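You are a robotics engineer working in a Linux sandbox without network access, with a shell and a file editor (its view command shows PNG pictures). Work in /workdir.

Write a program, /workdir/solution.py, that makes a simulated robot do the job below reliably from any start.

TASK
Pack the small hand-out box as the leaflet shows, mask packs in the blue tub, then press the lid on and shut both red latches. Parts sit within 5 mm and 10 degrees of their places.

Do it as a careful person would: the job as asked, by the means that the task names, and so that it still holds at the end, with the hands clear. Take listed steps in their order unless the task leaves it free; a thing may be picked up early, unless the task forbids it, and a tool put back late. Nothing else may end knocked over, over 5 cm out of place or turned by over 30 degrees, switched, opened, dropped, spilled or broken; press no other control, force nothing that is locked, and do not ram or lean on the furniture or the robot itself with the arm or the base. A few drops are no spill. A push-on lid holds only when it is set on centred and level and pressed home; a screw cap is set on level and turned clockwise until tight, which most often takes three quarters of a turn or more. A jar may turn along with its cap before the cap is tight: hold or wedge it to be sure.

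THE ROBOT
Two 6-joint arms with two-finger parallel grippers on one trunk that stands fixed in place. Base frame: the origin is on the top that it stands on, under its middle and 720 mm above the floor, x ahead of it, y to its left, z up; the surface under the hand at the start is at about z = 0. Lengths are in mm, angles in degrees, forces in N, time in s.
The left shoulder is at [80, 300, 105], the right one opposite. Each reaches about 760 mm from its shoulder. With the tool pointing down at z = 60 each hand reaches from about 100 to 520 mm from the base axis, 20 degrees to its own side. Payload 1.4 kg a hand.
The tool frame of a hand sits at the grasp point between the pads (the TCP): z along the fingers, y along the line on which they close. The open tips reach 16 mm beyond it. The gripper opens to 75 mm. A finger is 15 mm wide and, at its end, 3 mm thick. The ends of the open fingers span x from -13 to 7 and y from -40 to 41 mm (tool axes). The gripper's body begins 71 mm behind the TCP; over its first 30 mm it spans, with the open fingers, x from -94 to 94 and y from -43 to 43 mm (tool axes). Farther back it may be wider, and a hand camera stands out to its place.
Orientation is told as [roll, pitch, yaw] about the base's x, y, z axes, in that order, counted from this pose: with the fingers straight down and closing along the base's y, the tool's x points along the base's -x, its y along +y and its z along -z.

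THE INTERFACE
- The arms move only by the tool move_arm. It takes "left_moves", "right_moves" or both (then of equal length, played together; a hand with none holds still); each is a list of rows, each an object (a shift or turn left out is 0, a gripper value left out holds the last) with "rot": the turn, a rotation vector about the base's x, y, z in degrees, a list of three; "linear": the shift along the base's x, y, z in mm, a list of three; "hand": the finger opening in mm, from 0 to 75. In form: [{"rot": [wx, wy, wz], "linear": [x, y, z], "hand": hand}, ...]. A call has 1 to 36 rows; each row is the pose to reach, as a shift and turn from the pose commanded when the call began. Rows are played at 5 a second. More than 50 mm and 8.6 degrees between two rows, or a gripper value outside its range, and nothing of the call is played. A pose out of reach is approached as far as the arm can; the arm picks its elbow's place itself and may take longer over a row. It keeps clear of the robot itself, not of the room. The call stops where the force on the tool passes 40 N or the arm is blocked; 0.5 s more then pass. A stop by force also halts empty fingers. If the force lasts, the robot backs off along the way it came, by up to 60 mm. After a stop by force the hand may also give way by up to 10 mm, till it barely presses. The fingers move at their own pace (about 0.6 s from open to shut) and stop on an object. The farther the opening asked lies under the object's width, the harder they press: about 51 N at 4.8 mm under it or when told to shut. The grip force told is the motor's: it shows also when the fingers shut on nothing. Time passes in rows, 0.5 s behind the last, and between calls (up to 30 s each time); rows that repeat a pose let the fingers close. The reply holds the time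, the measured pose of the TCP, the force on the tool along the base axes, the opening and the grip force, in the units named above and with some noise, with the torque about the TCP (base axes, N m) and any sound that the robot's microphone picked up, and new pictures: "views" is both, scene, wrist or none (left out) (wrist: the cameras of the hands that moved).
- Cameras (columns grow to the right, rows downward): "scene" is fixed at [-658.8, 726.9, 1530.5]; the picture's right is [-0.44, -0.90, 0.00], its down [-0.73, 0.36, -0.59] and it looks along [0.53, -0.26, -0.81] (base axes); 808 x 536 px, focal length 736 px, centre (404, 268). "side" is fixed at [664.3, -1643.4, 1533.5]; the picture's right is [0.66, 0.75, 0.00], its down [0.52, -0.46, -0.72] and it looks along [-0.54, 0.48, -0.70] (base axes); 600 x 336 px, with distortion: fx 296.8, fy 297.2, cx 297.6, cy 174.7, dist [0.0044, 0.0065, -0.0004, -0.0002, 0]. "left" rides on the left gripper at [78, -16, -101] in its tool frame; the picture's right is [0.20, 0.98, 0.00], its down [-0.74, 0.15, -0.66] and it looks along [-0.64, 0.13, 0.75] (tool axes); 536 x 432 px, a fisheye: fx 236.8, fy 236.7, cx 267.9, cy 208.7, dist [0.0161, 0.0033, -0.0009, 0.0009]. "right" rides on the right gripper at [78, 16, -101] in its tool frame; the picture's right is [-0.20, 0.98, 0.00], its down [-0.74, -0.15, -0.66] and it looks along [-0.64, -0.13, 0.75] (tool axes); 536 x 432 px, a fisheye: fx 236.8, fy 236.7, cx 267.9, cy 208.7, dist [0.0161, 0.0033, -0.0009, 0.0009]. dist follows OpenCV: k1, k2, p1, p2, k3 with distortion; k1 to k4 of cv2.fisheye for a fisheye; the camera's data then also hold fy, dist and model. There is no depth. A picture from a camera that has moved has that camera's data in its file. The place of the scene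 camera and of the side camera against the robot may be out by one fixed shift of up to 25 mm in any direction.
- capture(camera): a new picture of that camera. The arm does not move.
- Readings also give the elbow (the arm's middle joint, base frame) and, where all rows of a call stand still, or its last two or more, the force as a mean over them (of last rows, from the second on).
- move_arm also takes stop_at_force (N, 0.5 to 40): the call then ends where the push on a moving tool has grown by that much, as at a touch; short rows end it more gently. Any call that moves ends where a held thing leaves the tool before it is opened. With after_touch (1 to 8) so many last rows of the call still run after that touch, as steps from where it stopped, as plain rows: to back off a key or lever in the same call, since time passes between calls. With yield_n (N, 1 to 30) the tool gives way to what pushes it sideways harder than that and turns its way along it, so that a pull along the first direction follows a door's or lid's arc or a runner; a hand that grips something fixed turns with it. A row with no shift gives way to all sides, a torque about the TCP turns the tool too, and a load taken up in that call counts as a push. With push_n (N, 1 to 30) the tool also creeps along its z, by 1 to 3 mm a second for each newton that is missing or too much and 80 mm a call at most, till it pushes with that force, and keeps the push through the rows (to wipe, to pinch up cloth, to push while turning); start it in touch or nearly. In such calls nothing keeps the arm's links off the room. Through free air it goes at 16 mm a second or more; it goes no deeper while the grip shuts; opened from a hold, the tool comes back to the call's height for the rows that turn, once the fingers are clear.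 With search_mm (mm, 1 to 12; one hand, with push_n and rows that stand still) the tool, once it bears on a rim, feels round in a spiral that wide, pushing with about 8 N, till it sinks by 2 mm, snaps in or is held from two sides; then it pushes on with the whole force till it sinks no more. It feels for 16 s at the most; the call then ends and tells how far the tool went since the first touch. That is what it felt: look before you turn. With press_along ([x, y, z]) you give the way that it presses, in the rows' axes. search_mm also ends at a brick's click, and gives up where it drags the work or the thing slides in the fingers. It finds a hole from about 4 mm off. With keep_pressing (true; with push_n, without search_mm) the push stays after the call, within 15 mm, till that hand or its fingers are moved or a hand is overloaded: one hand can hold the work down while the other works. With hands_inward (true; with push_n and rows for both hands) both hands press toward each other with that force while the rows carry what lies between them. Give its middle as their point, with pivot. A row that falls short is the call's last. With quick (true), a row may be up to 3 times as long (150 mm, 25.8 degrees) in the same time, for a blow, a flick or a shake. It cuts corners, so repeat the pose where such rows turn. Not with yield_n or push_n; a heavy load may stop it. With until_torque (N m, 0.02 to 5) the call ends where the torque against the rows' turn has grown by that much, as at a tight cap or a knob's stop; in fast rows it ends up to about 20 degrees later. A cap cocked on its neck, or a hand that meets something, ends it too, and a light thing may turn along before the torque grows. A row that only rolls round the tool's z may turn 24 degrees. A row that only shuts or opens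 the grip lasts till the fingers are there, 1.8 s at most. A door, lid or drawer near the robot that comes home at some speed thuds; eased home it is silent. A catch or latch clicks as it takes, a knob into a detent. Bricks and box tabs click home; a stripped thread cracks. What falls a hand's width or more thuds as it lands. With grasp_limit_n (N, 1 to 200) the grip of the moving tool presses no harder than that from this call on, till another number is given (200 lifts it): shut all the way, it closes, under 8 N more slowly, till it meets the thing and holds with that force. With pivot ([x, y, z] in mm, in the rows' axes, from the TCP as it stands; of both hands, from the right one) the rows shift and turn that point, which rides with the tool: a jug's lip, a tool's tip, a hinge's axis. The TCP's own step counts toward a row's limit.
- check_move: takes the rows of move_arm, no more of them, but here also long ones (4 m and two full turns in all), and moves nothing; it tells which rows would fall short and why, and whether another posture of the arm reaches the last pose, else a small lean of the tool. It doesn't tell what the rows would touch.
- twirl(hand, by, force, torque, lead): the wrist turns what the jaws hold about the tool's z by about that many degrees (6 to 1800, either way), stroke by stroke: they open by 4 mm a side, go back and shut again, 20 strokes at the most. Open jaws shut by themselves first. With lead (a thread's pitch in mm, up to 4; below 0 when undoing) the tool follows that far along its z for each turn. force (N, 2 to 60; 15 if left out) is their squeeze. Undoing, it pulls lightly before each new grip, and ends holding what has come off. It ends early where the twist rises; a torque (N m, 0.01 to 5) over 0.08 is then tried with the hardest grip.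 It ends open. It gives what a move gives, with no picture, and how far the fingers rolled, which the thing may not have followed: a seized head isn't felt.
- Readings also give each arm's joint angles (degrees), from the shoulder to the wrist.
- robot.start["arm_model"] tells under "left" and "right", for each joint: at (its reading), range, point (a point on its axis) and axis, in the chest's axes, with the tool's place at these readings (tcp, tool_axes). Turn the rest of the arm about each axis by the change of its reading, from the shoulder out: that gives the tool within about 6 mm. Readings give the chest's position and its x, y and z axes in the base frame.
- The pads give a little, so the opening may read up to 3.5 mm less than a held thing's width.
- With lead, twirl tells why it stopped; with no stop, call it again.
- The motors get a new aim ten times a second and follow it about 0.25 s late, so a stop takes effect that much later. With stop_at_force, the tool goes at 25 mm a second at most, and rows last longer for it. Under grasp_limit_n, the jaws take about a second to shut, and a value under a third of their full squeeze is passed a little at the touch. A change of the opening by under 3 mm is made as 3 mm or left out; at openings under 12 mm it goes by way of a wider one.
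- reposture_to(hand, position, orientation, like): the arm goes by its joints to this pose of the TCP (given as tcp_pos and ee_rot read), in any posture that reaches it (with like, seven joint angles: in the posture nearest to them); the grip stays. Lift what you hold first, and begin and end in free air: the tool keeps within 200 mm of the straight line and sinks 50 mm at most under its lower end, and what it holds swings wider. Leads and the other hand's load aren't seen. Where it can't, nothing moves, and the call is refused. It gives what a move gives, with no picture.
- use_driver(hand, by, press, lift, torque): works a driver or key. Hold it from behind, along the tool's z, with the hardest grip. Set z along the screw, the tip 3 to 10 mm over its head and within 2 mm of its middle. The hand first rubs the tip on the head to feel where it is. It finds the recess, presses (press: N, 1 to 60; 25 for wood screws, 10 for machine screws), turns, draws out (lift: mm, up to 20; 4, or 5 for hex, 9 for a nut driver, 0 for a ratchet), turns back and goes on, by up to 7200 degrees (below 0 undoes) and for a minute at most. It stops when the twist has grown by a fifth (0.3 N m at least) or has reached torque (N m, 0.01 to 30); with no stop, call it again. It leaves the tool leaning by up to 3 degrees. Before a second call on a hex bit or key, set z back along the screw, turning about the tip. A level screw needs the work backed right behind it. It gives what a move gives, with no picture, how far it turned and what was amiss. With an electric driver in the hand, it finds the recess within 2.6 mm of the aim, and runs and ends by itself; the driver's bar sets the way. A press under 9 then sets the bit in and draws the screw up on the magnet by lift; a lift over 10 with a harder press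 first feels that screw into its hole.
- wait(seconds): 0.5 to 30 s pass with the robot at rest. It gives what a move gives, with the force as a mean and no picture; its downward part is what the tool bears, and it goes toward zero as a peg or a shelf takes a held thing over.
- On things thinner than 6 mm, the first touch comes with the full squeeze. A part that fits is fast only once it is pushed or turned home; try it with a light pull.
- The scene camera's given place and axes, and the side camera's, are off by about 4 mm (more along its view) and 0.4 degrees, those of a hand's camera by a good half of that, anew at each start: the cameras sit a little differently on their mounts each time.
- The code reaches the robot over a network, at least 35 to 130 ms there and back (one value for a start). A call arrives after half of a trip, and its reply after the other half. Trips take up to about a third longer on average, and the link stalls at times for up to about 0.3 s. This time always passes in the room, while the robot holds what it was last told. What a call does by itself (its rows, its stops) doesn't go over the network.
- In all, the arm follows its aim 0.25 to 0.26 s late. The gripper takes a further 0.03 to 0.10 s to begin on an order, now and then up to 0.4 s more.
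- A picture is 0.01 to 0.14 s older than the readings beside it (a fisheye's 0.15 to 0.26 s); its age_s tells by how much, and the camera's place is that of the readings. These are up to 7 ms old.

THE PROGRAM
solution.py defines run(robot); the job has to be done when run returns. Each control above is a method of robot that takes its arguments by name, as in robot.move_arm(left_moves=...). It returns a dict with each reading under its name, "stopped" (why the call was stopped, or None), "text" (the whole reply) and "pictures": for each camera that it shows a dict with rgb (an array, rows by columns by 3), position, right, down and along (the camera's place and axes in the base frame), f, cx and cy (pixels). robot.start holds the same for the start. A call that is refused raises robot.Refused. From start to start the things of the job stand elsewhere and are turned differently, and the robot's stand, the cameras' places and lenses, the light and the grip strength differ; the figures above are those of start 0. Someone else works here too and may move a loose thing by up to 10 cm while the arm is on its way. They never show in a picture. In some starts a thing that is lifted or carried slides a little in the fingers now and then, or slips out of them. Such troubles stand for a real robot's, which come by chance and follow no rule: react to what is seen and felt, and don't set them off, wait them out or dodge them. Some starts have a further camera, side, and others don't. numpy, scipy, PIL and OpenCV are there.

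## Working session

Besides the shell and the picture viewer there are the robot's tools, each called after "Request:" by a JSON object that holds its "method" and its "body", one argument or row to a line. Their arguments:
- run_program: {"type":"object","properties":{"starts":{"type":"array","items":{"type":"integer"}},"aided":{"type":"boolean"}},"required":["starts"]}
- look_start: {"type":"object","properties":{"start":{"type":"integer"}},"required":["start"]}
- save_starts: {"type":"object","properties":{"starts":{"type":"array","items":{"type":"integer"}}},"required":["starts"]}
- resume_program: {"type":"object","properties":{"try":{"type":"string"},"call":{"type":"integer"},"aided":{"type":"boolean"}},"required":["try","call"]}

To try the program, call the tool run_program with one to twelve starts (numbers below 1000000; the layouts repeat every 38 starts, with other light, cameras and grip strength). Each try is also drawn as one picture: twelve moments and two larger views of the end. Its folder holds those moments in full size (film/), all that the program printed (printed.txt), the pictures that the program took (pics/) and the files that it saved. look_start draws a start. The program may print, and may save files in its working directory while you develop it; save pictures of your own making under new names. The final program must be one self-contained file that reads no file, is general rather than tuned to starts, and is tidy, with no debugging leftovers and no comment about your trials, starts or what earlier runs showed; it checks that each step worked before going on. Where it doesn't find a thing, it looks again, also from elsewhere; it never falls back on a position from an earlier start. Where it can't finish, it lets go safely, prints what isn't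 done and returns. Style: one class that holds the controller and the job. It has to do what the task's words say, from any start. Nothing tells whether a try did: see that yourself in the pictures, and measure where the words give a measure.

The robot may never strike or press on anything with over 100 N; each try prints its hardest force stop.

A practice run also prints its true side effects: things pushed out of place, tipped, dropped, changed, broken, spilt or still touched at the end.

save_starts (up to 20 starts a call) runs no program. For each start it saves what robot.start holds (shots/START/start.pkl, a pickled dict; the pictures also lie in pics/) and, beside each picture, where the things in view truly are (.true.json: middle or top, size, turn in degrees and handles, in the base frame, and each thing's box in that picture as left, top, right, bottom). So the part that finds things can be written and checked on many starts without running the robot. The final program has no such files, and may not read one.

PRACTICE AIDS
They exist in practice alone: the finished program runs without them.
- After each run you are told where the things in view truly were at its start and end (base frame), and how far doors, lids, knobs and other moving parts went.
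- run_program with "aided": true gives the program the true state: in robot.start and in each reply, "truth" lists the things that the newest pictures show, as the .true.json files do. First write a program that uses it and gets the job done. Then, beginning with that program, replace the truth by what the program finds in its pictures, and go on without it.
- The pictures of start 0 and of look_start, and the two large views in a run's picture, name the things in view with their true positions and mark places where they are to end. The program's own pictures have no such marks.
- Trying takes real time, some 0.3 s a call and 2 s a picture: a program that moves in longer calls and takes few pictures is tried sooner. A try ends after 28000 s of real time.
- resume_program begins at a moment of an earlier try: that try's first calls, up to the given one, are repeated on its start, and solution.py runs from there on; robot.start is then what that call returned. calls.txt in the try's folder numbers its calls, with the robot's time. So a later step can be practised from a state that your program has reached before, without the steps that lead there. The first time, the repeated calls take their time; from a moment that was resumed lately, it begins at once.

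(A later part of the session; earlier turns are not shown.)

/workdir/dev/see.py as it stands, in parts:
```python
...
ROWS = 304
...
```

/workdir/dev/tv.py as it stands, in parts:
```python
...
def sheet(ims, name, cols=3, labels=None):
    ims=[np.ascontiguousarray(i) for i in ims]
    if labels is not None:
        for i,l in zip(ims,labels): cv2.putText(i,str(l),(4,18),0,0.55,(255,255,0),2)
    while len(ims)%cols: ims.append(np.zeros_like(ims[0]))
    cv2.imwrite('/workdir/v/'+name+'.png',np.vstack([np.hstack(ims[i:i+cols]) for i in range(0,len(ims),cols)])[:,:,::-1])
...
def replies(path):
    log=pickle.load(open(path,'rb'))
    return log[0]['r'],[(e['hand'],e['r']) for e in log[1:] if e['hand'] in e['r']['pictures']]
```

```bash
cd /workdir/dev; cat core.py shapes.py
```

```text
import cv2
import numpy as np
from scipy.spatial.transform import Rotation

# ---------------------------------------------------------------- poses (mm, degrees)

DOWN = np.diag([-1.0, 1.0, -1.0])
UP = np.array([0.0, 0.0, 1.0])


def rx(a):
    c, s = np.cos(np.radians(a)), np.sin(np.radians(a))
    return np.array([[1, 0, 0], [0, c, -s], [0, s, c]])


def ry(a):
    c, s = np.cos(np.radians(a)), np.sin(np.radians(a))
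    return np.array([[c, 0, s], [0, 1, 0], [-s, 0, c]])


def rz(a):
    c, s = np.cos(np.radians(a)), np.sin(np.radians(a))
    return np.array([[c, -s, 0], [s, c, 0], [0, 0, 1]])


def rotv(v):
    return cv2.Rodrigues(np.radians(np.asarray(v, float)))[0]


def vec(R):
    return np.degrees(Rotation.from_matrix(R).as_rotvec())


def pose(p=(0, 0, 0), R=None):
    T = np.eye(4)
    T[:3, 3] = p
    if R is not None:
        T[:3, :3] = R
    return T


def flat(x, y, yaw, z=0.0):
    return pose((x, y, z), rz(yaw))


def inv(T):
    return pose(-T[:3, :3].T @ T[:3, 3], T[:3, :3].T)


def apply(T, P):
    return np.asarray(P, float) @ T[:3, :3].T + T[:3, 3]


def nudge(T, d):
    """T shifted by d[:3] and turned about its own origin by d[3:], along the outer axes."""
    return pose(T[:3, 3] + d[:3], rotv(d[3:]) @ T[:3, :3])


def gap(A, B):
    """The nudge that takes B to A."""
    return np.r_[A[:3, 3] - B[:3, 3], vec(A[:3, :3] @ B[:3, :3].T)]


def raised(T, dz):
    return pose(T[:3, 3] + UP * dz, T[:3, :3])


def heading(T):
    return np.degrees(np.arctan2(T[1, 0], T[0, 0]))


def wrap(a, period=360.0):
    return (a + period / 2) % period - period / 2


def norm(v):
    return np.linalg.norm(v, axis=-1)


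def unit(v):
    return v / (norm(v)[..., None] + 1e-9)


# ---------------------------------------------------------------- the arms

SIDE = {'left': 1.0, 'right': -1.0}
LOW = np.array([-148.0, -88, 2, -88, 2, -118])
HIGH = np.array([173.0, 118, 175, 88, 178, 118])
UPPER, FORE, WRIST, HAND, CRANK = 264.0, (245.0, 60.0), 74.0, 166.3, 44.0


def shoulder(hand):
    return np.array([60.0, 300 * SIDE[hand], 105.0])


def chain(hand, q):
    """Joint points, joint axes and the tool's pose at the joint angles q."""
    s = SIDE[hand]
    R1 = rz(-s * q[0])
    R2, R3, R4 = R1 @ ry(q[1]), R1 @ ry(q[1] + q[2] - 90), R1 @ ry(q[1] + q[2] + q[3] - 180)
    R5 = R4 @ rx(s * (q[4] - 90))
    R = R5 @ rz(s * q[5]) @ DOWN
    p1 = shoulder(hand)
    p2 = p1 + R1[:, 0] * 20
    p3 = p2 + R2[:, 2] * UPPER
    p4 = p3 + R3[:, 0] * FORE[0] + R3[:, 2] * FORE[1]
    p5 = p4 - R4[:, 2] * WRIST
    axes = [-s * UP, R1[:, 1], R1[:, 1], R1[:, 1], s * R4[:, 0], s * R5[:, 2]]
    return np.array([p1, p2, p3, p4, p5, p5]), np.array(axes), pose(p5 + R[:, 2] * HAND + R[:, 0] * CRANK, R)


def fk(hand, q):
    return chain(hand, q)[2]


def ik(hand, T):
    """Joint angles for a tool pose, elbow up. Beyond the arm's length the elbow comes out of its range."""
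    s, R = SIDE[hand], T[:3, :3]
    w = T[:3, 3] - R[:, 2] * HAND - R[:, 0] * CRANK - shoulder(hand)
    yaw = np.degrees(np.arctan2(w[1], w[0]))
    M = rz(-yaw) @ R @ DOWN
    pitch = np.arctan2(M[0, 2], M[2, 2])
    r, z = np.hypot(w[0], w[1]) - 20 + WRIST * np.sin(pitch), w[2] + WRIST * np.cos(pitch)
    d, f = np.hypot(r, z), np.hypot(*FORE)
    lean = np.arctan2(r, z) - np.arccos(np.clip((UPPER ** 2 + d * d - f * f) / (2 * UPPER * d), -1, 1))
    fore = np.arctan2(FORE[1], FORE[0]) - np.arctan2(z - UPPER * np.cos(lean), r - UPPER * np.sin(lean))
    roll, turn = np.arcsin(np.clip(-M[1, 2], -1, 1)), np.arctan2(M[1, 0], M[1, 1])
    return np.r_[-s * yaw, np.degrees([lean, fore - lean, pitch - fore, s * roll, s * turn]) + (0, 90, 90, 90, 0)]


def margin(q):
    """Degrees left to the nearest end of a joint's range; a straight elbow counts as one."""
    return min((q - LOW).min(), (HIGH - q).min(), q[2] - 20)


def polar(hand, out, r, z, pitch=0.0, turn=0.0):
    """A tool pose told from an arm's foot: bearing and turn count outward, pitch counts inward."""
    s = SIDE[hand]
    R = rz(s * out)
    return pose(shoulder(hand) * (1, 1, 0) + R[:, 0] * r + UP * z, R @ ry(pitch) @ rz(s * turn) @ DOWN)


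def read_pose(reply, hand):
    R = Rotation.from_euler('xyz', reply[hand + '_ee_rot'], degrees=True).as_matrix()
    return pose(reply[hand + '_tcp_pos'], R @ DOWN)
from core import *

# ---------------------------------------------------------------- shapes

GREY, GREEN, BLUE, ORANGE, RED, DARK = range(6)


def rounded(l, w, r, z, n=4):
    a = np.radians(np.linspace(0, 90, n))
    q = np.c_[l - r + r * np.cos(a), w - r + r * np.sin(a)]
    q = np.vstack([q, q[::-1] * (-1, 1), -q, q[::-1] * (1, -1)])
    return np.c_[q, np.full(len(q), float(z))]


def ring(r, z):
    return rounded(r, r, r, z, 6)


def slab(x0, x1, y0, y1, z0, z1):
    return np.array([[x0, y0, z0], [x1, y1, z1]], float)


def corners(b):
    return np.array([[x, y, z] for x in b[:, 0] for y in b[:, 1] for z in b[:, 2]])


def outline(colour, *points):
    """A convex body that is seen as a patch of one colour."""
    return colour, 0.0, np.vstack(points).astype(float)


def line(half, *points):
    """A bright strip along a polyline."""
    return GREY, half, np.vstack(points).astype(float)


def loop(half, points):
    return line(half, points, points[0])

G = dict(xa=-20.5, xb=87.2, xc=119.3, wz=27.7, rx=146.9, ry=105, rz=73.4, rr=13.8, pitch=34, ribz=20.6, ribz2=22.6,
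         wl=46, ww=10.5, wr=3, wh=56, capr=8.7, capz=50.3, bh=65.6, tl=55.8, tw=94.7, tr=6, tbl=52.7, tbw=92.5, tz=18.7, th=42, mw=8.5, ml=49.3,
         hx=157, hz=57, px=186, pz=51, lx=191, lz=70, lw=35, lw2=33,
         ll=152, lwid=110, lh=8, lr=14, s1=35, s2=70, sl=120, sh=9, hl=55, hw=8, hz0=24, hz1=32, sw=7,
         f0=2.6, f1=7.3, f2=24, fz=16.5, fk=-9)
def marks(G):
    g = type('g', (), G)
    ribs = np.arange(-2.5, 3) * g.pitch
    latch = np.array([[x, s * y, z] for x, y, z in ((g.hx, g.lw, g.hz), (g.px, g.lw, g.pz), (g.lx, g.lw2, g.lz)) for s in (1, -1)])
    r = g.wr
    return {
    'box': [loop(2.3, rounded(g.rx, g.ry, g.rr, g.rz))] + [line(1.5, (x, -92, g.wz), (x, 92, g.wz)) for x in (g.xa, g.xb, g.xc)]
        + [line(3.5, (-12, y, g.ribz), (78, y, g.ribz)) for y in ribs] + [line(2.5, (95, y, g.ribz2), (111, y, g.ribz2)) for y in ribs]
        + [outline(RED, latch * (s, 1, 1)) for s in (1, -1)],
    'tub': [outline(DARK, rounded(g.tl, g.tw, g.tr, g.th), rounded(g.tbl, g.tbw, g.tr, 0))] + [line(4, (-40, y, g.tz), (40, y, g.tz)) for y in ribs],
    'mask': [outline(GREEN, rounded(g.ml, g.mw, 0.1, 56, 2))],
    'wipes': [outline(BLUE, *[rounded(g.wl - i, g.ww - i, r - i + 0.5, z, 3) for i, z in ((r, 0), (0, r), (0, g.wh - r), (r, g.wh))])],
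    'bottle': [outline(ORANGE, ring(g.capr, g.capz), ring(g.capr, g.bh))],
    'lid': [outline(RED, corners(slab(-g.hl, g.hl, -g.hw, g.hw, g.hz0, g.hz1)))] + [line(g.sw, (-g.sl, y, g.sh), (g.sl, y, g.sh)) for y in (-g.s2, -g.s1, g.s1, g.s2)],
    }
MARKS = marks(G)
RIBS = np.arange(-2.5, 3) * 34.0
SLOTS = np.arange(-2, 3) * 34.0
SOLIDS = {
    'box': [slab(-122 + 100, -19, -97, 97, 0, 28), slab(85.7, 88.7, -97, 97, 0, 28), slab(117.8, 120.8, -97, 97, 0, 28)]
        + [slab(-20, 120, y - 3.5, y + 3.5, 0, 22) for y in RIBS] + [slab(157, 191, -35, 35, 51, 70), slab(-191, -157, -35, 35, 51, 70)],
    'tub': [slab(-56, -52, -95, 95, 0, 44), slab(52, 56, -95, 95, 0, 44), slab(-56, 56, -95, -91, 0, 44), slab(-56, 56, 91, 95, 0, 44)]
        + [slab(-53, 53, y - 4.5, y + 4.5, 0, 19) for y in RIBS],
    'mask': [slab(-50, 50, -9, 9, 0, 56)],
    'wipes': [slab(-48, 48, -10.5, 10.5, 0, 56)],
    'bottle': [slab(-12, 12, -12, 12, 0, 48), slab(-8.5, 8.5, -8.5, 8.5, 48, 66)],
    'lid': [slab(-55, 55, -8, 8, 8, 32)],
}
CLEAR_SOLIDS = {
    'box': [slab(-150, -141, -107, 107, 0, 75), slab(141, 150, -107, 107, 0, 75), slab(-150, 150, -107, -99, 0, 75), slab(-150, 150, 99, 107, 0, 75)],
    'lid': [slab(-153, 153, -111, 111, 0, 10)],
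}
FINGER = ((16.5, -8, 2.8), (-9, -27, 7.3), (-50, -60, 24), (-70, -90, 24))


def finger(width, side, part):
    """Corners of one of the three convex pieces of a finger, in tool axes."""
    return np.array([[x, side * (width / 2 + y), z] for z, back, thick in FINGER[part:part + 2]
                     for x in (7.5, back) for y in (0, thick)])
```

```bash
cd /workdir/dev; cat see.py; cat tv.py t1.py build.py
```

```text
from shapes import *

# ---------------------------------------------------------------- pictures

ROWS = 304


def hull(V, eye):
    """Those of the points V that make their outline as seen from eye, in order."""
    d = unit(V.mean(0) - eye)
    u = unit(np.cross(d, (0.31, 0.52, 0.8)))
    Q = (V - eye) @ np.column_stack([u, np.cross(d, u), d])
    order = cv2.convexHull((1000 * Q[:, :2] / np.maximum(Q[:, 2:], 1)).astype(np.float32), returnPoints=False).ravel()
    return np.r_[order, order[0]]


def spread(V, order, step):
    """Evenly spaced places along a polyline: the two ends of each one's segment and its share of it."""
    a, b = order[:-1], order[1:]
    length = norm(V[b] - V[a])
    run = np.r_[0, np.cumsum(length)]
    n = max(1, int(run[-1] / step))
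    s = (np.arange(n) + 0.5) * run[-1] / n
    k = np.searchsorted(run, s) - 1
    return a[k], b[k], ((s - run[k]) / length[k])[:, None]


def sample(image, uv):
    uv = uv.astype(np.float32)
    if uv.ndim == 2:
        return sample(image, uv[:, None])[:, 0]
    return cv2.remap(image, uv[..., 0], uv[..., 1], cv2.INTER_LINEAR, borderMode=cv2.BORDER_CONSTANT)


def ramp(x, low, high):
    return np.clip((x - low) / (high - low), 0, 1)


class Shot:
    """A hand camera's picture: its lens, its colour maps and the arm's readings."""

    def __init__(self, hand, reply):
        pic = reply['pictures'][hand]
        self.hand, self.width = hand, reply[hand + '_width']
        self.q = ik(hand, read_pose(reply, hand))
        self.focal, self.centre = np.array([pic['f'], pic['fy']]), np.array([pic['cx'], pic['cy']])
        self.dist = np.r_[np.array(pic['dist'])[::-1], 1]
        self.rgb = pic['rgb'][:ROWS]
        self.slack = np.zeros(6)
        self.T = self.tool = self.clear = self.maps = self.patches = None

    def pixels(self, Q):
        r = np.hypot(Q[..., 0], Q[..., 1]) + 1e-9
        angle = np.arctan2(r, Q[..., 2])
        bent = angle * np.polyval(self.dist, np.minimum(angle * angle, 2.5))
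        return Q[..., :2] * (bent / r)[..., None] * self.focal + self.centre

    def project(self, P):
        return self.pixels((P - self.T[:3, 3]) @ self.T[:3, :3])

    def sees(self, uv):
        return sample(self.clear, uv) > 0.9

    def mask_hand(self):
        """Marks the pixels that lie in the lens's circle and not on the hand."""
        hidden = np.zeros(self.rgb.shape[:2], np.uint8)
        eye = apply(inv(self.tool), self.T[:3, 3])
        for V in [finger(self.width, s, k) for s in (1, -1) for k in range(3)] + [corners(slab(-90, 10, -48, 48, -75, -60))]:
            a, b, f = spread(V, hull(V, eye), 2.0)
            cv2.fillPoly(hidden, [self.project(apply(self.tool, V[a] + (V[b] - V[a]) * f)).astype(np.int32)], 1)
        clear = np.zeros_like(hidden)
        cv2.circle(clear, tuple(self.centre.astype(int)), 260, 1, -1)
        clear[:2] = clear[-2:] = 0
        self.clear = (clear * (1 - cv2.dilate(hidden, np.ones((9, 9), np.uint8)))).astype(np.float32)

    def table_colours(self):
        x, y = np.meshgrid(np.arange(100, 520, 12.0), np.arange(-450, 600, 12.0))
        uv = self.project(np.c_[x.ravel(), y.ravel(), np.zeros(x.size)])
        uv = uv[self.sees(uv)]
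        return sample(cv2.blur(self.rgb, (3, 3)), uv).astype(float) if len(uv) else np.zeros((0, 3))

    def develop(self, tint):
        """Contrast maps to find edges in, and maps of how much each pixel looks like each kind of thing."""
        image = cv2.GaussianBlur(self.rgb.astype(np.float32), (0, 0), 0.7) / tint.astype(np.float32)
        level = np.percentile(image.mean(2)[self.clear > 0], 75)
        R, G, B = cv2.split(image / np.float32(level))
        Y = (R + G + B) / 3
        near, wide = cv2.GaussianBlur(Y, (0, 0), 3) + 0.1, cv2.GaussianBlur(Y, (0, 0), 10) + 0.1
        self.maps = [Y / wide, (G - R - 2 * np.maximum(B - G, 0)) / near, (B - R) / near, (R - B) / near, (R - G) / near, -Y / wide]
        self.R, self.G, self.B, self.Y = R, G, B, Y

    def contrast(self, colour, uv, n, half, offsets):
        """How sharply a map falls along n at each offset or, with a half width, shows a bright strip there."""
        def fall(o):
            at = uv[:, None] + n[:, None] * o[..., None]
            return sample(self.maps[colour], at - 0.8 * n[:, None]) - sample(self.maps[colour], at + 0.8 * n[:, None])
        offsets = np.broadcast_to(offsets, (len(uv), len(offsets)))
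        if colour != GREY:
            return np.maximum(fall(offsets), 0)
        half = np.maximum(half, 1.2)[:, None]
        return np.sqrt(np.maximum(fall(offsets + half), 0) * np.maximum(-fall(offsets - half), 0))


# ---------------------------------------------------------------- what is where

# An arm's errors: joint zeros, shift and tilt of its foot, the camera's mount, sag, joint gains.
ARM_SPREAD = np.array([1, 1, 1, 4, 3, 1.5] + [15, 10, 10, 1, 1] + [1.6, 1.6, 1.6, 0.25, 0.25, 0.25] + [0.1, 0.1, 0.3] + [0.005] * 6)
MOUNT = slice(11, 17)
NA = len(ARM_SPREAD)
SLACK = np.array([0.5, 0.5, 0.5, 0.15, 0.15, 0.15])
STANDING = np.array([12, 12, 0.3, 0.15, 0.15, 8])
EDGE_NOISE = 1.3


def joint_terms(q):
    """How each of the zeros, sags and gains bears on each joint."""
    lean, fore, pitch = np.radians([q[1], q[1] + q[2] - 90, q[1] + q[2] + q[3] - 180])
    wrist = -1.7 * np.sin(pitch)
    elbow = 4.9 * np.cos(fore - 0.24) + wrist
    sag = np.zeros((6, 3))
    sag[1, 0], sag[2, 1], sag[3, 2] = 8.5 * np.sin(lean) + elbow - 8.5, elbow - 5, wrist
    return np.hstack([np.eye(6), np.zeros((6, 11)), sag, np.diag(q - (0, 25, 73, 80, 90, 0))])


class Thing:
    """Something of the job. T is its pose in the base frame, or in the tool frame of its holder."""

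    def __init__(self, kind, T):
        self.kind, self.T = kind, T
        self.holder = None
        self.packed = False
        self.marks, self.solids, self.clear_solids = MARKS[kind], SOLIDS[kind], CLEAR_SOLIDS.get(kind, [])


class Scene:
    """One joint estimate of the arms' errors and the things' poses, fitted to edges in the pictures."""

    def __init__(self, start):
        self.errors = {hand: np.zeros(NA) for hand in SIDE}
        self.mount, self.tint, self.greys = {}, {}, {hand: [] for hand in SIDE}
        for hand in SIDE:
            pic = start['pictures'][hand]
            axes = Rotation.from_matrix(np.column_stack([pic['right'], pic['down'], pic['along']])).as_matrix()
            self.mount[hand] = inv(read_pose(start, hand)) @ pose(pic['position'], axes)
        self.things = []
        self.cov = np.diag(np.tile(ARM_SPREAD, 2) ** 2)
        for hand in SIDE:
            A = np.zeros((3, 2 * NA))
            A[:, self.columns(hand)] = self.sensitivity(hand, ik(hand, polar(hand, 0, 340, 130)), np.eye(4))[:3]
            A[:, self.columns(hand)[MOUNT]] = 0
            self.cov = np.linalg.inv(np.linalg.inv(self.cov) + A.T @ A / 5.0 ** 2)

    def columns(self, what):
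        if isinstance(what, str):
            return NA * list(SIDE).index(what) + np.arange(NA)
        return 2 * NA + 6 * self.things.index(what) + np.arange(6)

    def add(self, kind, T, spread_=STANDING):
        thing = Thing(kind, T)
        self.things.append(thing)
        self.cov = np.pad(self.cov, (0, 6))
        self.doubt(thing, spread_)
        return thing

    def remove(self, thing):
        columns = self.columns(thing)
        self.cov = np.delete(np.delete(self.cov, columns, 0), columns, 1)
        self.things.remove(thing)

    def doubt(self, what, by, anew=False):
        columns = self.columns(what)
        if anew:
            self.cov[columns] = self.cov[:, columns] = 0
        self.cov[columns, columns] += np.square(by)

    def foot(self, hand):
        e, at = self.errors[hand], pose(shoulder(hand))
        return nudge(at, np.r_[e[6:11], 0]) @ inv(at)

    def true_pose(self, hand, q):
        """Where the tool really is when its joints read q."""
        return self.foot(hand) @ fk(hand, q + joint_terms(q) @ self.errors[hand])

    def joints_for(self, hand, T):
        """What the joints read when the tool really is at T."""
        true = ik(hand, inv(self.foot(hand)) @ T)
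        return true - joint_terms(true - self.errors[hand][:6]) @ self.errors[hand]

    def sensitivity(self, hand, q, mount):
        """The nudge of a frame on the tool for each of the arm's errors."""
        terms = joint_terms(q)
        points, axes, tool = chain(hand, q + terms @ self.errors[hand])
        at, R = apply(tool, mount[:3, 3]), tool[:3, :3]
        A = np.vstack([np.radians(np.cross(axes, at - points)).T, axes.T]) @ terms
        A[:3, 6:9], A[3:5, 9:11] = np.eye(3), np.eye(2)
        A[:3, 9:11] = np.radians(np.cross(np.eye(3)[:2], at - points[0])).T
        A[:3, 11:14] = A[3:, 14:17] = R
        return A

    def aim(self, shot):
        shot.tool = nudge(self.true_pose(shot.hand, shot.q), shot.slack)
        shot.T = shot.tool @ nudge(self.mount[shot.hand], self.errors[shot.hand][MOUNT])

    def shot(self, hand, reply):
        shot = Shot(hand, reply)
        self.aim(shot)
        shot.mask_hand()
        colours = shot.table_colours()
        colours = colours[(colours.min(1) > 50) & (colours.max(1) < 250)]
        self.greys[hand].append(colours[::4] / colours[::4].mean(1, keepdims=True))
        greys = np.vstack(self.greys[hand][:12])
        shot.develop(np.median(greys, 0) if len(greys) > 30 else np.ones(3))
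        return shot

    def place(self, thing, shot):
        return shot.tool @ thing.T if thing.holder else thing.T

    def hidden(self, shot, P, owner=None):
        """Which of the points lie behind a solid thing."""
        eye, out = shot.T[:3, 3], np.zeros(len(P), bool)
        for thing in self.things:
            if thing.holder not in (None, shot.hand):
                continue
            back = inv(self.place(thing, shot))
            boxes, start = np.array(thing.solids), apply(back, eye)
            ray = apply(back, P) - start + 1e-6
            ends = (boxes[None] - start) / ray[:, None, None]
            enter, leave = ends.min(2).max(2), ends.max(2).min(2)
            last = 1 - np.where(owner == self.things.index(thing), 12, 1) / norm(ray)
            out |= ((enter < leave) & (leave > 0) & (enter < last[:, None])).any(1)
        return out

    def edges(self, shot, things):
        """Points along the things' marks that the shot can show, with the direction across each mark."""
        eye, parts = shot.T[:3, 3], []
        for thing in things:
            T = self.place(thing, shot)
            local = apply(inv(T), eye)
            if thing.holder not in (None, shot.hand) or norm(local) > (800 if thing.kind == 'box' else 650):
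                continue
            for k, (colour, half, V) in enumerate(thing.marks):
                order = np.arange(len(V)) if half else hull(V, local)
                a, b, f = spread(V, order, 3.0 if colour == ORANGE else 6.0)
                P = V[a] + (V[b] - V[a]) * f
                across = unit(np.cross(V[b] - V[a], P - local))
                if np.sum(across * (P - V.mean(0))) < 0:
                    across = -across
                parts.append(np.c_[P, apply(T, P), across @ T[:3, :3].T,
                                   np.tile((self.things.index(thing), colour, half, k), (len(P), 1)), a, b, f])
        E = np.vstack(parts) if parts else np.zeros((0, 16))
        if len(E):
            E = E[shot.sees(shot.project(E[:, 3:6]))]
        if len(E):
            E = E[~self.hidden(shot, E[:, 3:6], E[:, 9])]
        uv = shot.project(E[:, 3:6])
        step = shot.project(E[:, 3:6] + E[:, 6:9]) - uv
        return dict(local=E[:, :3], P=E[:, 3:6], across=E[:, 6:9], owner=E[:, 9].astype(int), colour=E[:, 10].astype(int),
                    uv=uv, n=unit(step), scale=norm(step), half=E[:, 11] * norm(step), mark=E[:, 12].astype(int), abf=E[:, 13:])

    def responses(self, shot, e, offsets):
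        out = np.zeros((len(e['uv']), len(offsets)), np.float32)
        for colour in np.unique(e['colour']):
            k = e['colour'] == colour
            out[k] = shot.contrast(colour, e['uv'][k], e['n'][k], e['half'][k], offsets)
        return out

    def measure(self, shot, things, reach):
        """Each edge point with how far off the picture shows it (pixels) and how clearly."""
        e = self.edges(shot, things)
        offsets = np.arange(-reach, reach + 0.1, 0.5)
        found = self.responses(shot, e, offsets)
        rows, last = np.arange(len(found)), len(offsets) - 2
        k = np.clip(np.argmax(found * np.exp(-(offsets / reach) ** 2), 1), 1, last)
        for _ in range(2):
            k = np.clip(k + np.sign(found[rows, k + 1] - found[rows, k]).clip(0).astype(int) - (found[rows, k - 1] > found[rows, k]), 1, last)
        a, b, c = found[rows, k - 1], found[rows, k], found[rows, k + 1]
        e['off'] = offsets[k] + 0.5 * np.clip(0.5 * (a - c) / np.minimum(a - 2 * b + c, -1e-6), -1, 1)
        e['clarity'] = ramp(b, 0.02, np.where(e['colour'] == GREY, 0.08, 0.15)) * (b >= np.maximum(a, c))
        return e

    def slopes(self, e, about):
        """Pixels that each edge point moves across its mark for a nudge about a point."""
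        g = e['across'] * e['scale'][:, None]
        return np.hstack([g, np.radians(np.cross(e['P'] - about, g))])

    def fit(self, shots, things, reaches=(5, 4, 3, 3), keep=True):
        """Draws the estimate toward the pictures. With keep, what they tell is also counted as known from now on."""
        prior = np.linalg.inv(self.cov)
        n = len(prior)
        moved = np.zeros(n + 6 * len(shots))
        moved[n:] = np.concatenate([shot.slack for shot in shots])
        for reach in reaches:
            H = np.zeros((len(moved), len(moved)))
            H[:n, :n], H[n:, n:] = prior, np.diag(np.tile(SLACK, len(shots)) ** -2)
            pull = -H @ moved
            for i, shot in enumerate(shots):
                self.aim(shot)
                e = shot.e = self.measure(shot, things, reach)
                J = np.zeros((len(e['uv']), len(moved)))
                J[:, self.columns(shot.hand)] = -self.slopes(e, shot.T[:3, 3]) @ self.sensitivity(shot.hand, shot.q, self.mount[shot.hand])
                J[:, n + 6 * i:n + 6 * i + 6] = -self.slopes(e, shot.tool[:3, 3])
                for owner in np.unique(e['owner']):
                    thing, k = self.things[owner], np.flatnonzero(e['owner'] == owner)
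                    slopes = self.slopes(e, self.place(thing, shot)[:3, 3])[k]
                    if thing.holder:
                        slopes = (slopes.reshape(-1, 3) @ shot.tool[:3, :3]).reshape(-1, 6)
                        J[np.ix_(k, np.setdiff1d(np.arange(len(moved)), self.columns(shot.hand)[MOUNT]))] = 0
                    J[np.ix_(k, self.columns(thing))] = slopes
                weight = e['w'] = e['clarity'] / (1 + (e['off'] / (0.45 * reach)) ** 2) ** 2 / EDGE_NOISE ** 2
                H += J.T @ (J * weight[:, None])
                pull += J.T @ (weight * e['off'])
            step = np.linalg.solve(H, pull)
            moved += step
            for hand in SIDE:
                self.errors[hand] += step[self.columns(hand)]
            for thing in self.things:
                thing.T = nudge(thing.T, step[self.columns(thing)])
            for i, shot in enumerate(shots):
                shot.slack = moved[n + 6 * i:n + 6 * i + 6].copy()
                self.aim(shot)
        if keep:
            self.cov = np.linalg.inv(H)[:n, :n]

    def support(self, shots, thing):
        """The share of a thing's edge points that the pictures bear out, and how many of them they could show."""
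        found = [self.measure(shot, [thing], 3) for shot in shots]
        good = np.concatenate([e['clarity'] * (np.abs(e['off']) < 1.5) for e in found])
        return good.sum() / max(len(good), 1), len(good)
from see import *
import pickle, json, glob, time, sys
np.set_printoptions(precision=2,suppress=True,linewidth=200)
KIND={'hand-out box':'box','mask tub':'tub','face mask pack':'mask','pocket wipes pack':'wipes','pocket gel bottle':'bottle'}
def truth_of(s):
    seen={}
    for f in glob.glob(f'/workdir/shots/{s%38}/pics/*.true.json'):
        for t in json.load(open(f))['things']: seen[(t['name'],tuple(t['centre']))]=t
    return [(KIND[t['name']],flat(*t['centre'][:2],t['yaw'])) for t in seen.values()]
def sheet(ims, name, cols=3, labels=None):
    ims=[np.ascontiguousarray(i) for i in ims]
    if labels is not None:
        for i,l in zip(ims,labels): cv2.putText(i,str(l),(4,18),0,0.55,(255,255,0),2)
    while len(ims)%cols: ims.append(np.zeros_like(ims[0]))
    cv2.imwrite('/workdir/v/'+name+'.png',np.vstack([np.hstack(ims[i:i+cols]) for i in range(0,len(ims),cols)])[:,:,::-1])
def big(rgb,k=2): return cv2.resize(rgb,None,fx=k,fy=k,interpolation=cv2.INTER_CUBIC if k>1 else cv2.INTER_AREA)
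def show(sc,shot,k=1.0,things=None):
    im=big(shot.rgb,k); e=sc.measure(shot,sc.things if things is None else things,3)
    for z,o,c in zip(e['uv'],e['off'],e['clarity']):
        cv2.circle(im,tuple(np.round(((z+.5)*k-.5)*16).astype(int)),12,(255,0,255) if c>0.3 and abs(o)<1.5 else (255,255,0),-1,cv2.LINE_AA,4)
    return im
def replies(path):
    log=pickle.load(open(path,'rb'))
    return log[0]['r'],[(e['hand'],e['r']) for e in log[1:] if e['hand'] in e['r']['pictures']]
from tv import *
def coarse(sc,shot,things):
    e=sc.edges(shot,things); offs=np.arange(-30,30.1,0.5)
    if len(e['uv'])<20: return
    R=cv2.GaussianBlur(np.minimum(sc.responses(shot,e,offs),0.15),(0,1),2)
    c=sc.columns(shot.hand); A=sc.sensitivity(shot.hand,shot.q,sc.mount[shot.hand]); C=sc.cov[np.ix_(c,c)]
    L=np.linalg.cholesky(A@C@A.T+np.diag(SLACK**2)); J=-sc.slopes(e,shot.T[:3,3])@L
    rng=np.random.default_rng(0); sg=1; X=rng.normal(size=(5000,6))
    for it in range(7):
        s=R[np.arange(len(R)),np.clip(np.round((X@J.T+30)*2).astype(int),0,120)].sum(1)-0.05*(X**2).sum(1)
        top=X[np.argsort(-s)[:40]]; sg*=0.55; X=np.vstack([top,top[rng.integers(0,40,2000)]+rng.normal(size=(2000,6))*sg])
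    sc.errors[shot.hand]+=C@A.T@np.linalg.solve(L@L.T,L@top[0]); sc.aim(shot)
def solve(s,path):
    start,rs=replies(path); sc=Scene(start)
    for k,T in truth_of(s): sc.add(k,T,[.4,.4,.2,.1,.1,.4])
    shots=[sc.shot(h,r) for h,r in rs]; cov0=sc.cov.copy()
    for sh in sorted(shots,key=lambda sh:-len(sc.edges(sh,sc.things)['uv'])):
        sc.aim(sh); coarse(sc,sh,sc.things); sc.fit([sh],sc.things)
    sc.cov=cov0; sc.fit(shots,sc.things,(4,3,3))
    return sc,shots
RUNS=[(3,'../runs/005_start3/log.pkl')]+[(s,f'../runs/006_start{s}/log.pkl') for s in (0,5,9,14)]
if __name__=='__main__':
  out=[]
  for s,path in RUNS:
    t0=time.time(); sc,shots=solve(s,path)
    print(s,round(time.time()-t0,1),np.std([sh.slack for sh in shots],0),np.array([sc.support(shots,t)[0] for t in sc.things]))
    for h in SIDE: print('  ',sc.errors[h][:20],sc.errors[h][20:]*100)
    out.append((sc,shots))
  pickle.dump(out,open('t1.pkl','wb'))
import re, sys, os
seen = set()
def load(name):
    if name in seen: return ''
    seen.add(name)
    out = []
    for line in open(f'/workdir/dev/{name}.py'):
        m = re.match(r'from (\w+) import \*', line)
        out.append(load(m.group(1)) if m and os.path.exists(f'/workdir/dev/{m.group(1)}.py') else line)
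    return ''.join(out)
open('/workdir/solution.py', 'w').write(load(sys.argv[1]))
```

```bash
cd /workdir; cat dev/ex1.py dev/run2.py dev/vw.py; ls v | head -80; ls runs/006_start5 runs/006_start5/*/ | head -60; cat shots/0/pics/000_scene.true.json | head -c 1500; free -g
```

```text
from cam import *
import pickle
class X:
    def __init__(s, robot):
        s.robot = robot; s.r = robot.start
        s.cmd = {h: tool_pose(s.r, h) for h in SIDE}
        s.log = [dict(r=s.r, cmd=dict(s.cmd), tag='start')]
    def go(s, h, T, views='none', hold=2, width=None, tag='', **kw):
        q0, q1 = ik(h, s.cmd[h]), ik(h, T)
        for n in range(1, 60):
            Ts = [fk(h, q0 + (q1 - q0) * k / n) for k in range(n + 1)]
            if all(np.linalg.norm(a[:3, 3] - b[:3, 3]) < 45 and np.linalg.norm(vec(a[:3, :3] @ b[:3, :3].T)) < 8 for a, b in zip(Ts, Ts[1:])): break
        Ts = Ts[1:] + [T] * hold
        while Ts:
            part, Ts = Ts[:36], Ts[36:]
            c = s.cmd[h]
            rows = [dict(linear=(t[:3, 3] - c[:3, 3]).tolist(), rot=vec(t[:3, :3] @ c[:3, :3].T).tolist()) for t in part]
            if width is not None:
                for row in rows: row['hand'] = width
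            s.r = s.robot.move_arm(**{h + '_moves': rows}, views='none' if Ts else views, **kw)
            s.cmd[h] = part[-1]
            s.log.append(dict(r=s.r, cmd=dict(s.cmd), tag=tag, hand=h))
            if s.r['stopped'] or 'reach' in s.r['text']: print(tag, s.r['text'])
        return s.r
    def save(s):
        pickle.dump(s.log, open('log.pkl', 'wb'))
def polar(h, yaw, r, z, pitch=0, roll=0, turn=0):
    R = rz(yaw)
    return pose(np.array([60, 300 * SIDE[h], z]) + R[:, 0] * r, R @ ry(pitch) @ rx(roll) @ rz(turn) @ DOWN)
from ex1 import *
import os, time
def run(robot):
    x = X(robot)
    def P(h,a,r,z,pitch,turn,roll=0): return polar(h,SIDE[h]*a,r,z,pitch,SIDE[h]*roll,SIDE[h]*turn)
    t0=time.time()
    x.go('right', P('right',0,220,220,-20,0),width=0)
    for h in ('left','right'):
        L=[(25 if h=='left' else 5,300,290,-27,100),(-15,330,300,-28,100),(-55,330,300,-28,100),(-50,260,165,0,0),(-45,330,300,-28,-100),(-10,330,300,-28,-100),(0,230,260,-25,0),(35 if h=='left' else 10,160,160,-3,40)]
        for a in L:
            T=P(h,*a)
            assert margin(ik(h,T))>0.5,a
            x.go(h,T,'wrist',hold=2,width=0,tag=str(a))
        if robot.start['left_tcp_pos'][2]>132 and len(robot.start['pictures'])==4:
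            for w in (20,45,75):
                x.go(h,T,'wrist',hold=4,width=w,tag='w%d'%w)
        x.go(h, P(h,35 if h=='left' else 0,220,220,-20,0))
    x.save()
    print(time.time()-t0, os.getcwd(), os.path.exists('/workdir/dev'), os.cpu_count())
from cam import *
import pickle
np.set_printoptions(precision=2,suppress=True,linewidth=200)
def sheet(ims, name, cols=3, labels=None):
    ims=[np.ascontiguousarray(i) for i in ims]
    if labels is not None:
        for i,l in zip(ims,labels): cv2.putText(i,str(l),(4,18),0,0.6,(255,255,0),2)
    while len(ims)%cols: ims.append(np.zeros_like(ims[0]))
    cv2.imwrite('/workdir/v/'+name+'.png',np.vstack([np.hstack(ims[i:i+cols]) for i in range(0,len(ims),cols)])[:,:,::-1])
def polyline(im, cam, P, k=1, off=(0,0), col=(255,0,255), T=None, step=4.0):
    P=np.asarray(P,float); Q=[]
    for a,b in zip(P[:-1],P[1:]):
        n=max(2,int(np.linalg.norm(b-a)/step)); Q+=list(a+(b-a)*np.linspace(0,1,n)[:,None])
    uv=(cam.project(np.array(Q),T)-off+0.5)*k-0.5
    cv2.polylines(im,[np.round(uv*16).astype(np.int32)],False,col,1,cv2.LINE_AA,4)
def rect(l,w,z): return np.array([[l,w,z],[-l,w,z],[-l,-w,z],[l,-w,z],[l,w,z]],float)
def circ(r,z): a=np.linspace(0,2*np.pi,17); return np.c_[r*np.cos(a),r*np.sin(a),0*a+z]
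def draw_truth(im,cam,truth,k=1,off=(0,0),T=None):
    for t in truth:
        F=flat(*t['centre'][:2],t['yaw']); s=t['size']
        P=circ(10,66) if 'bottle' in t['name'] else rect(s[0]/2,s[1]/2,s[2])
        polyline(im,cam,apply(F,P),k,off,T=T)
def big(rgb,k=2): return cv2.resize(rgb,None,fx=k,fy=k,interpolation=cv2.INTER_CUBIC)
import json,glob
def truth_of(s):
    seen={}
    for f in glob.glob(f'/workdir/shots/{s%38}/pics/*.true.json'):
        for t in json.load(open(f))['things']: seen[(t['name'],tuple(t['centre']))]=t
    return list(seen.values())
def ortho(cam,T,F,u,v,o,ur,vr,k=5,grid=10,g=1.0):
    U,V=np.meshgrid(np.arange(ur[0],ur[1],1/k),np.arange(vr[1],vr[0],-1/k))
    P=np.array(o)+U[...,None]*np.array(u)+V[...,None]*np.array(v)
    uv=cam.project(apply(F,P),T).astype(np.float32); im=cv2.remap(cam.rgb,uv[...,0],uv[...,1],cv2.INTER_CUBIC)
    im=(255*(im/255.)**g).astype(np.uint8)
    for a in np.arange(np.ceil(ur[0]/grid)*grid,ur[1],grid):
        cv2.putText(im,str(int(a)),(int((a-ur[0])*k)-10,12),0,0.35,(255,255,0),1)
        for b in np.arange(np.ceil(vr[0]/grid)*grid,vr[1],grid):
            cv2.circle(im,(int((a-ur[0])*k),int((vr[1]-b)*k)),1,(0,255,255),-1); cv2.putText(im,str(int(b)),(0,int((vr[1]-b)*k)+4),0,0.35,(255,255,0),1)
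    return im
a.png
b.png
c.png
layouts.txt
left.png
right.png
sc0.png
sc12.png
sc18.png
sc24.png
sc30.png
sc6.png
runs/006_start5:
calls.txt
film
film.png
log.pkl
pics
printed.txt
solution.py

runs/006_start5/film/:
00_0s.png
01_7s.png
02_15s.png
03_15s.png
04_21s.png
05_28s.png
06_34s.png
07_41s.png
08_47s.png
09_47s.png
10_53s.png
11_56s.png

runs/006_start5/pics/:
000_left.json
000_left.png
000_right.json
000_right.png
000_scene.json
000_scene.png
002_left.json
002_left.png
004_left.json
004_left.png
005_left.json
005_left.png
006_left.json
006_left.png
008_left.json
008_left.png
009_left.json
009_left.png
011_left.json
011_left.png
012_left.json
012_left.png
015_right.json
015_right.png
017_right.json
017_right.png
018_right.json
018_right.png
019_right.json
019_right.png
021_right.json
021_right.png
022_right.json
022_right.png
024_right.json
024_right.png
{"time_s": 0.0, "things": [{"name": "hand-out box", "centre": [235.0, 209.0, 38.0], "size": [326.0, 215.0, 75.0], "yaw": 91.0, "tilt": 0, "foot_top_z": [0.0, 75.0], "box": [359, 224, 506, 345]}, {"name": "mask tub", "centre": [532.0, 252.0, 22.0], "size": [112.0, 190.0, 44.0], "yaw": 92.0, "tilt": 0, "foot_top_z": [0.0, 44.0], "box": [331, 186, 382, 246]}, {"name": "face mask pack", "centre": [592.0, 389.0, 28.0], "size": [100.0, 18.0, 56.0], "yaw": -2.0, "tilt": 0, "foot_top_z": [0.0, 56.0], "box": [298, 190, 319, 231]}, {"name": "pocket wipes pack", "centre": [162.0, -212.0, 28.0], "size": [100.0, 21.0, 56.0], "yaw": -28.0, "tilt": 0, "foot_top_z": [0.0, 56.0], "box": [583, 226, 599, 269]}, {"name": "pocket gel bottle", "centre": [430.0, -328.0, 33.0], "size": [26.0, 26.0, 66.0], "yaw": 161.0, "tilt": 0, "foot_top_z": [0.0, 66.0], "box": [564, 152, 577, 174]}, {"name": "face mask pack", "centre": [332.0, 448.0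, 28.0], "size": [100.0, 18.0, 56.0], "yaw": -6.0, "tilt": 0, "foot_top_z": [0.0, 56.0], "box": [315, 269, 336, 315]}, {"name": "pocket wipes pack", "centre": [241.0, -81.0, 28.0], "size": [100.0, 21.0, 56.0], "yaw": -72.0, "tilt": 0, "foot_top_z": [0.0, 56.0], "box": [515, 225, 546, 261]}, {"name": "pocket gel bottle", "centre": [430.0, 100.0, 33.0], "size": [26.0, 26.0, 66.0], "yaw": 90.0, "tilt": 0, "foot_top_z": [0.0, 66.0], "box": [429, 204, 439, 226]}, {"name": "face mask pack", "centre": [181.0, 653.0, 28.0], "size": [100.0, 18.0, 56.0], "yaw": -45.0, "tilt": 0,               total        used        free      shared  buff/cache   available
Mem:               3           0           2           0           1           3
Swap:              0           0           0
```

View /workdir/start0/pics/000_scene.png

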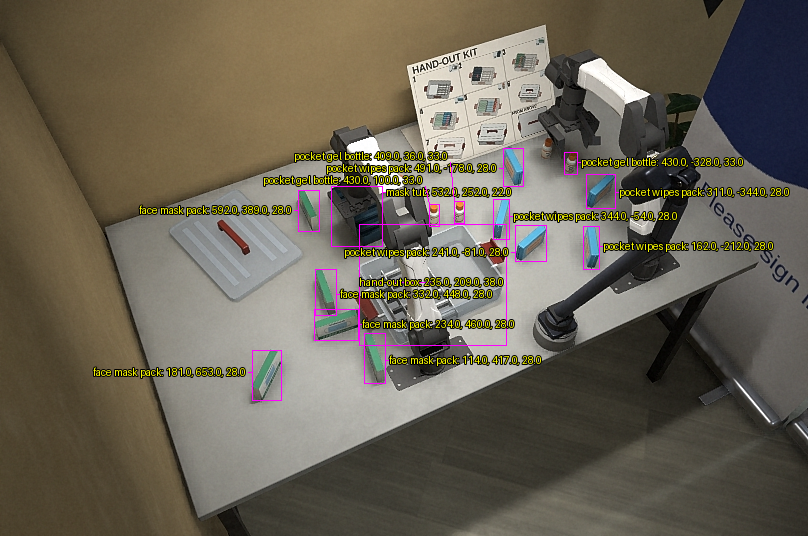

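```bash
cd /workdir/dev; rm -f t1.pkl ba1.pkl; cat > a.py <<'E'
from tv import *
start,rs=replies('../runs/006_start5/log.pkl')
sheet([r['pictures'][h]['rgb'][:ROWS] for h,r in rs][:16],'a',4,range(16))
E
python3 a.py; cat ../v/layouts.txt | head -50
```

```text
0
    face mask pack [(592, 389, -2), (332, 448, -6), (181, 653, -45), (114, 417, -8), (234, 460, 85)]
    hand-out box [(235, 209, 91)]
    mask tub [(532, 252, 92)]
    pocket gel bottle [(430, -328, 161), (430, 100, 90), (409, 36, -73), (561, 135, -133)]
    pocket wipes pack [(162, -212, -28), (241, -81, -72), (491, -178, 170), (344, -54, 138), (311, -344, -70)]
1
    face mask pack [(280, 291, 4), (552, 259, -138), (244, 458, -25), (415, 303, 152), (254, 353, 9)]
    hand-out box [(298, 96, -18)]
    mask tub [(667, 122, -76)]
    pocket gel bottle [(540, -72, 86), (550, -141, -71), (456, -416, 26), (351, -134, 2)]
    pocket wipes pack [(475, -177, -112), (202, -153, -118), (307, -205, 11), (439, -291, 158), (355, -446, 137)]
2
    face mask pack [(334, 208, 167), (336, 265, 2), (224, 455, -57), (138, 222, -92), (353, 417, -74)]
    hand-out box [(320, 0, -84)]
    mask tub [(571, 86, -173)]
    pocket gel bottle [(488, -154, 127), (454, -319, 87), (450, -367, 56), (466, -517, 86)]
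    pocket wipes pack [(463, -222, 1), (315, -244, -83), (329, -364, 80), (398, -347, -96), (273, -537, 91)]
3
    face mask pack [(195, 203, 176), (330, 292, 21), (302, 345, 2), (351, 546, -92), (171, 371, -9)]
    hand-out box [(275, 5, -84)]
    mask tub [(528, 49, 160)]
    pocket gel bottle [(487, -327, 21), (449, -434, -21), (540, -348, -177), (321, -464, -95)]
    pocket wipes pack [(471, -215, -152), (170, -250, -172), (206, -513, -45), (287, -305, 154), (406, -567, -27)]
4
    face mask pack [(305, 237, -14), (319, 288, -6), (331, 404, -60), (338, 558, 119), (149, 410, 128)]
    hand-out box [(248, 17, 102)]
    mask tub [(631, 37, 133)]
    pocket gel bottle [(461, 64, -175), (414, -415, 14), (422, -45, -113), (478, -202, -110)]
    pocket wipes pack [(404, -267, 59), (234, -328, 68), (480, -409, 61), (531, -193, -77), (313, -425, -169)]
5
    face mask pack [(425, 134, -5), (384, 217, 15), (219, 186, 147), (432, 391, 64), (175, 309, 64)]
    hand-out box [(243, -66, 11)]
    mask tub [(556, -68, 177)]
    pocket gel bottle [(234, -310, 47), (457, -621, 73), (512, -299, 127), (424, -510, 7)]
    pocket wipes pack [(483, -449, -74), (430, -301, 89), (343, -294, -63), (221, -457, -118), (250, -653, -165)]
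6
    face mask pack [(303, 334, 20), (300, 390, 3), (277, 452, 4), (329, 522, 0), (234, 585, -23)]
    hand-out box [(302, 112, -87)]
    mask tub [(630, 115, 159)]
    pocket gel bottle [(420, -368, 66), (419, -121, 120), (505, -153, 66), (408, -180, 7)]
    pocket wipes pack [(249, -115, 143), (482, -272, -92), (311, -212, 143), (433, -447, -130), (298, -377, -107)]
7
    face mask pack [(397, 514, -89), (227, 374, 16), (264, 484, 101), (166, 675, -19), (394, 710, 80)]
    hand-out box [(264, 143, 94)]
    mask tub [(653, 259, 163)]
    pocket gel bottle [(474, -187, -97), (344, -109, 71), (141, -194, -28), (480, -132, 136)]
    pocket wipes pack [(464, 185, 8), (480, -20, 133), (324, -251, 87), (401, -267, -61), (191, -122, -14)]
8
    face mask pack [(269, 326, 18), (208, 395, 176), (203, 447, 6), (399, 455, -170), (338, 577, -163)]
```

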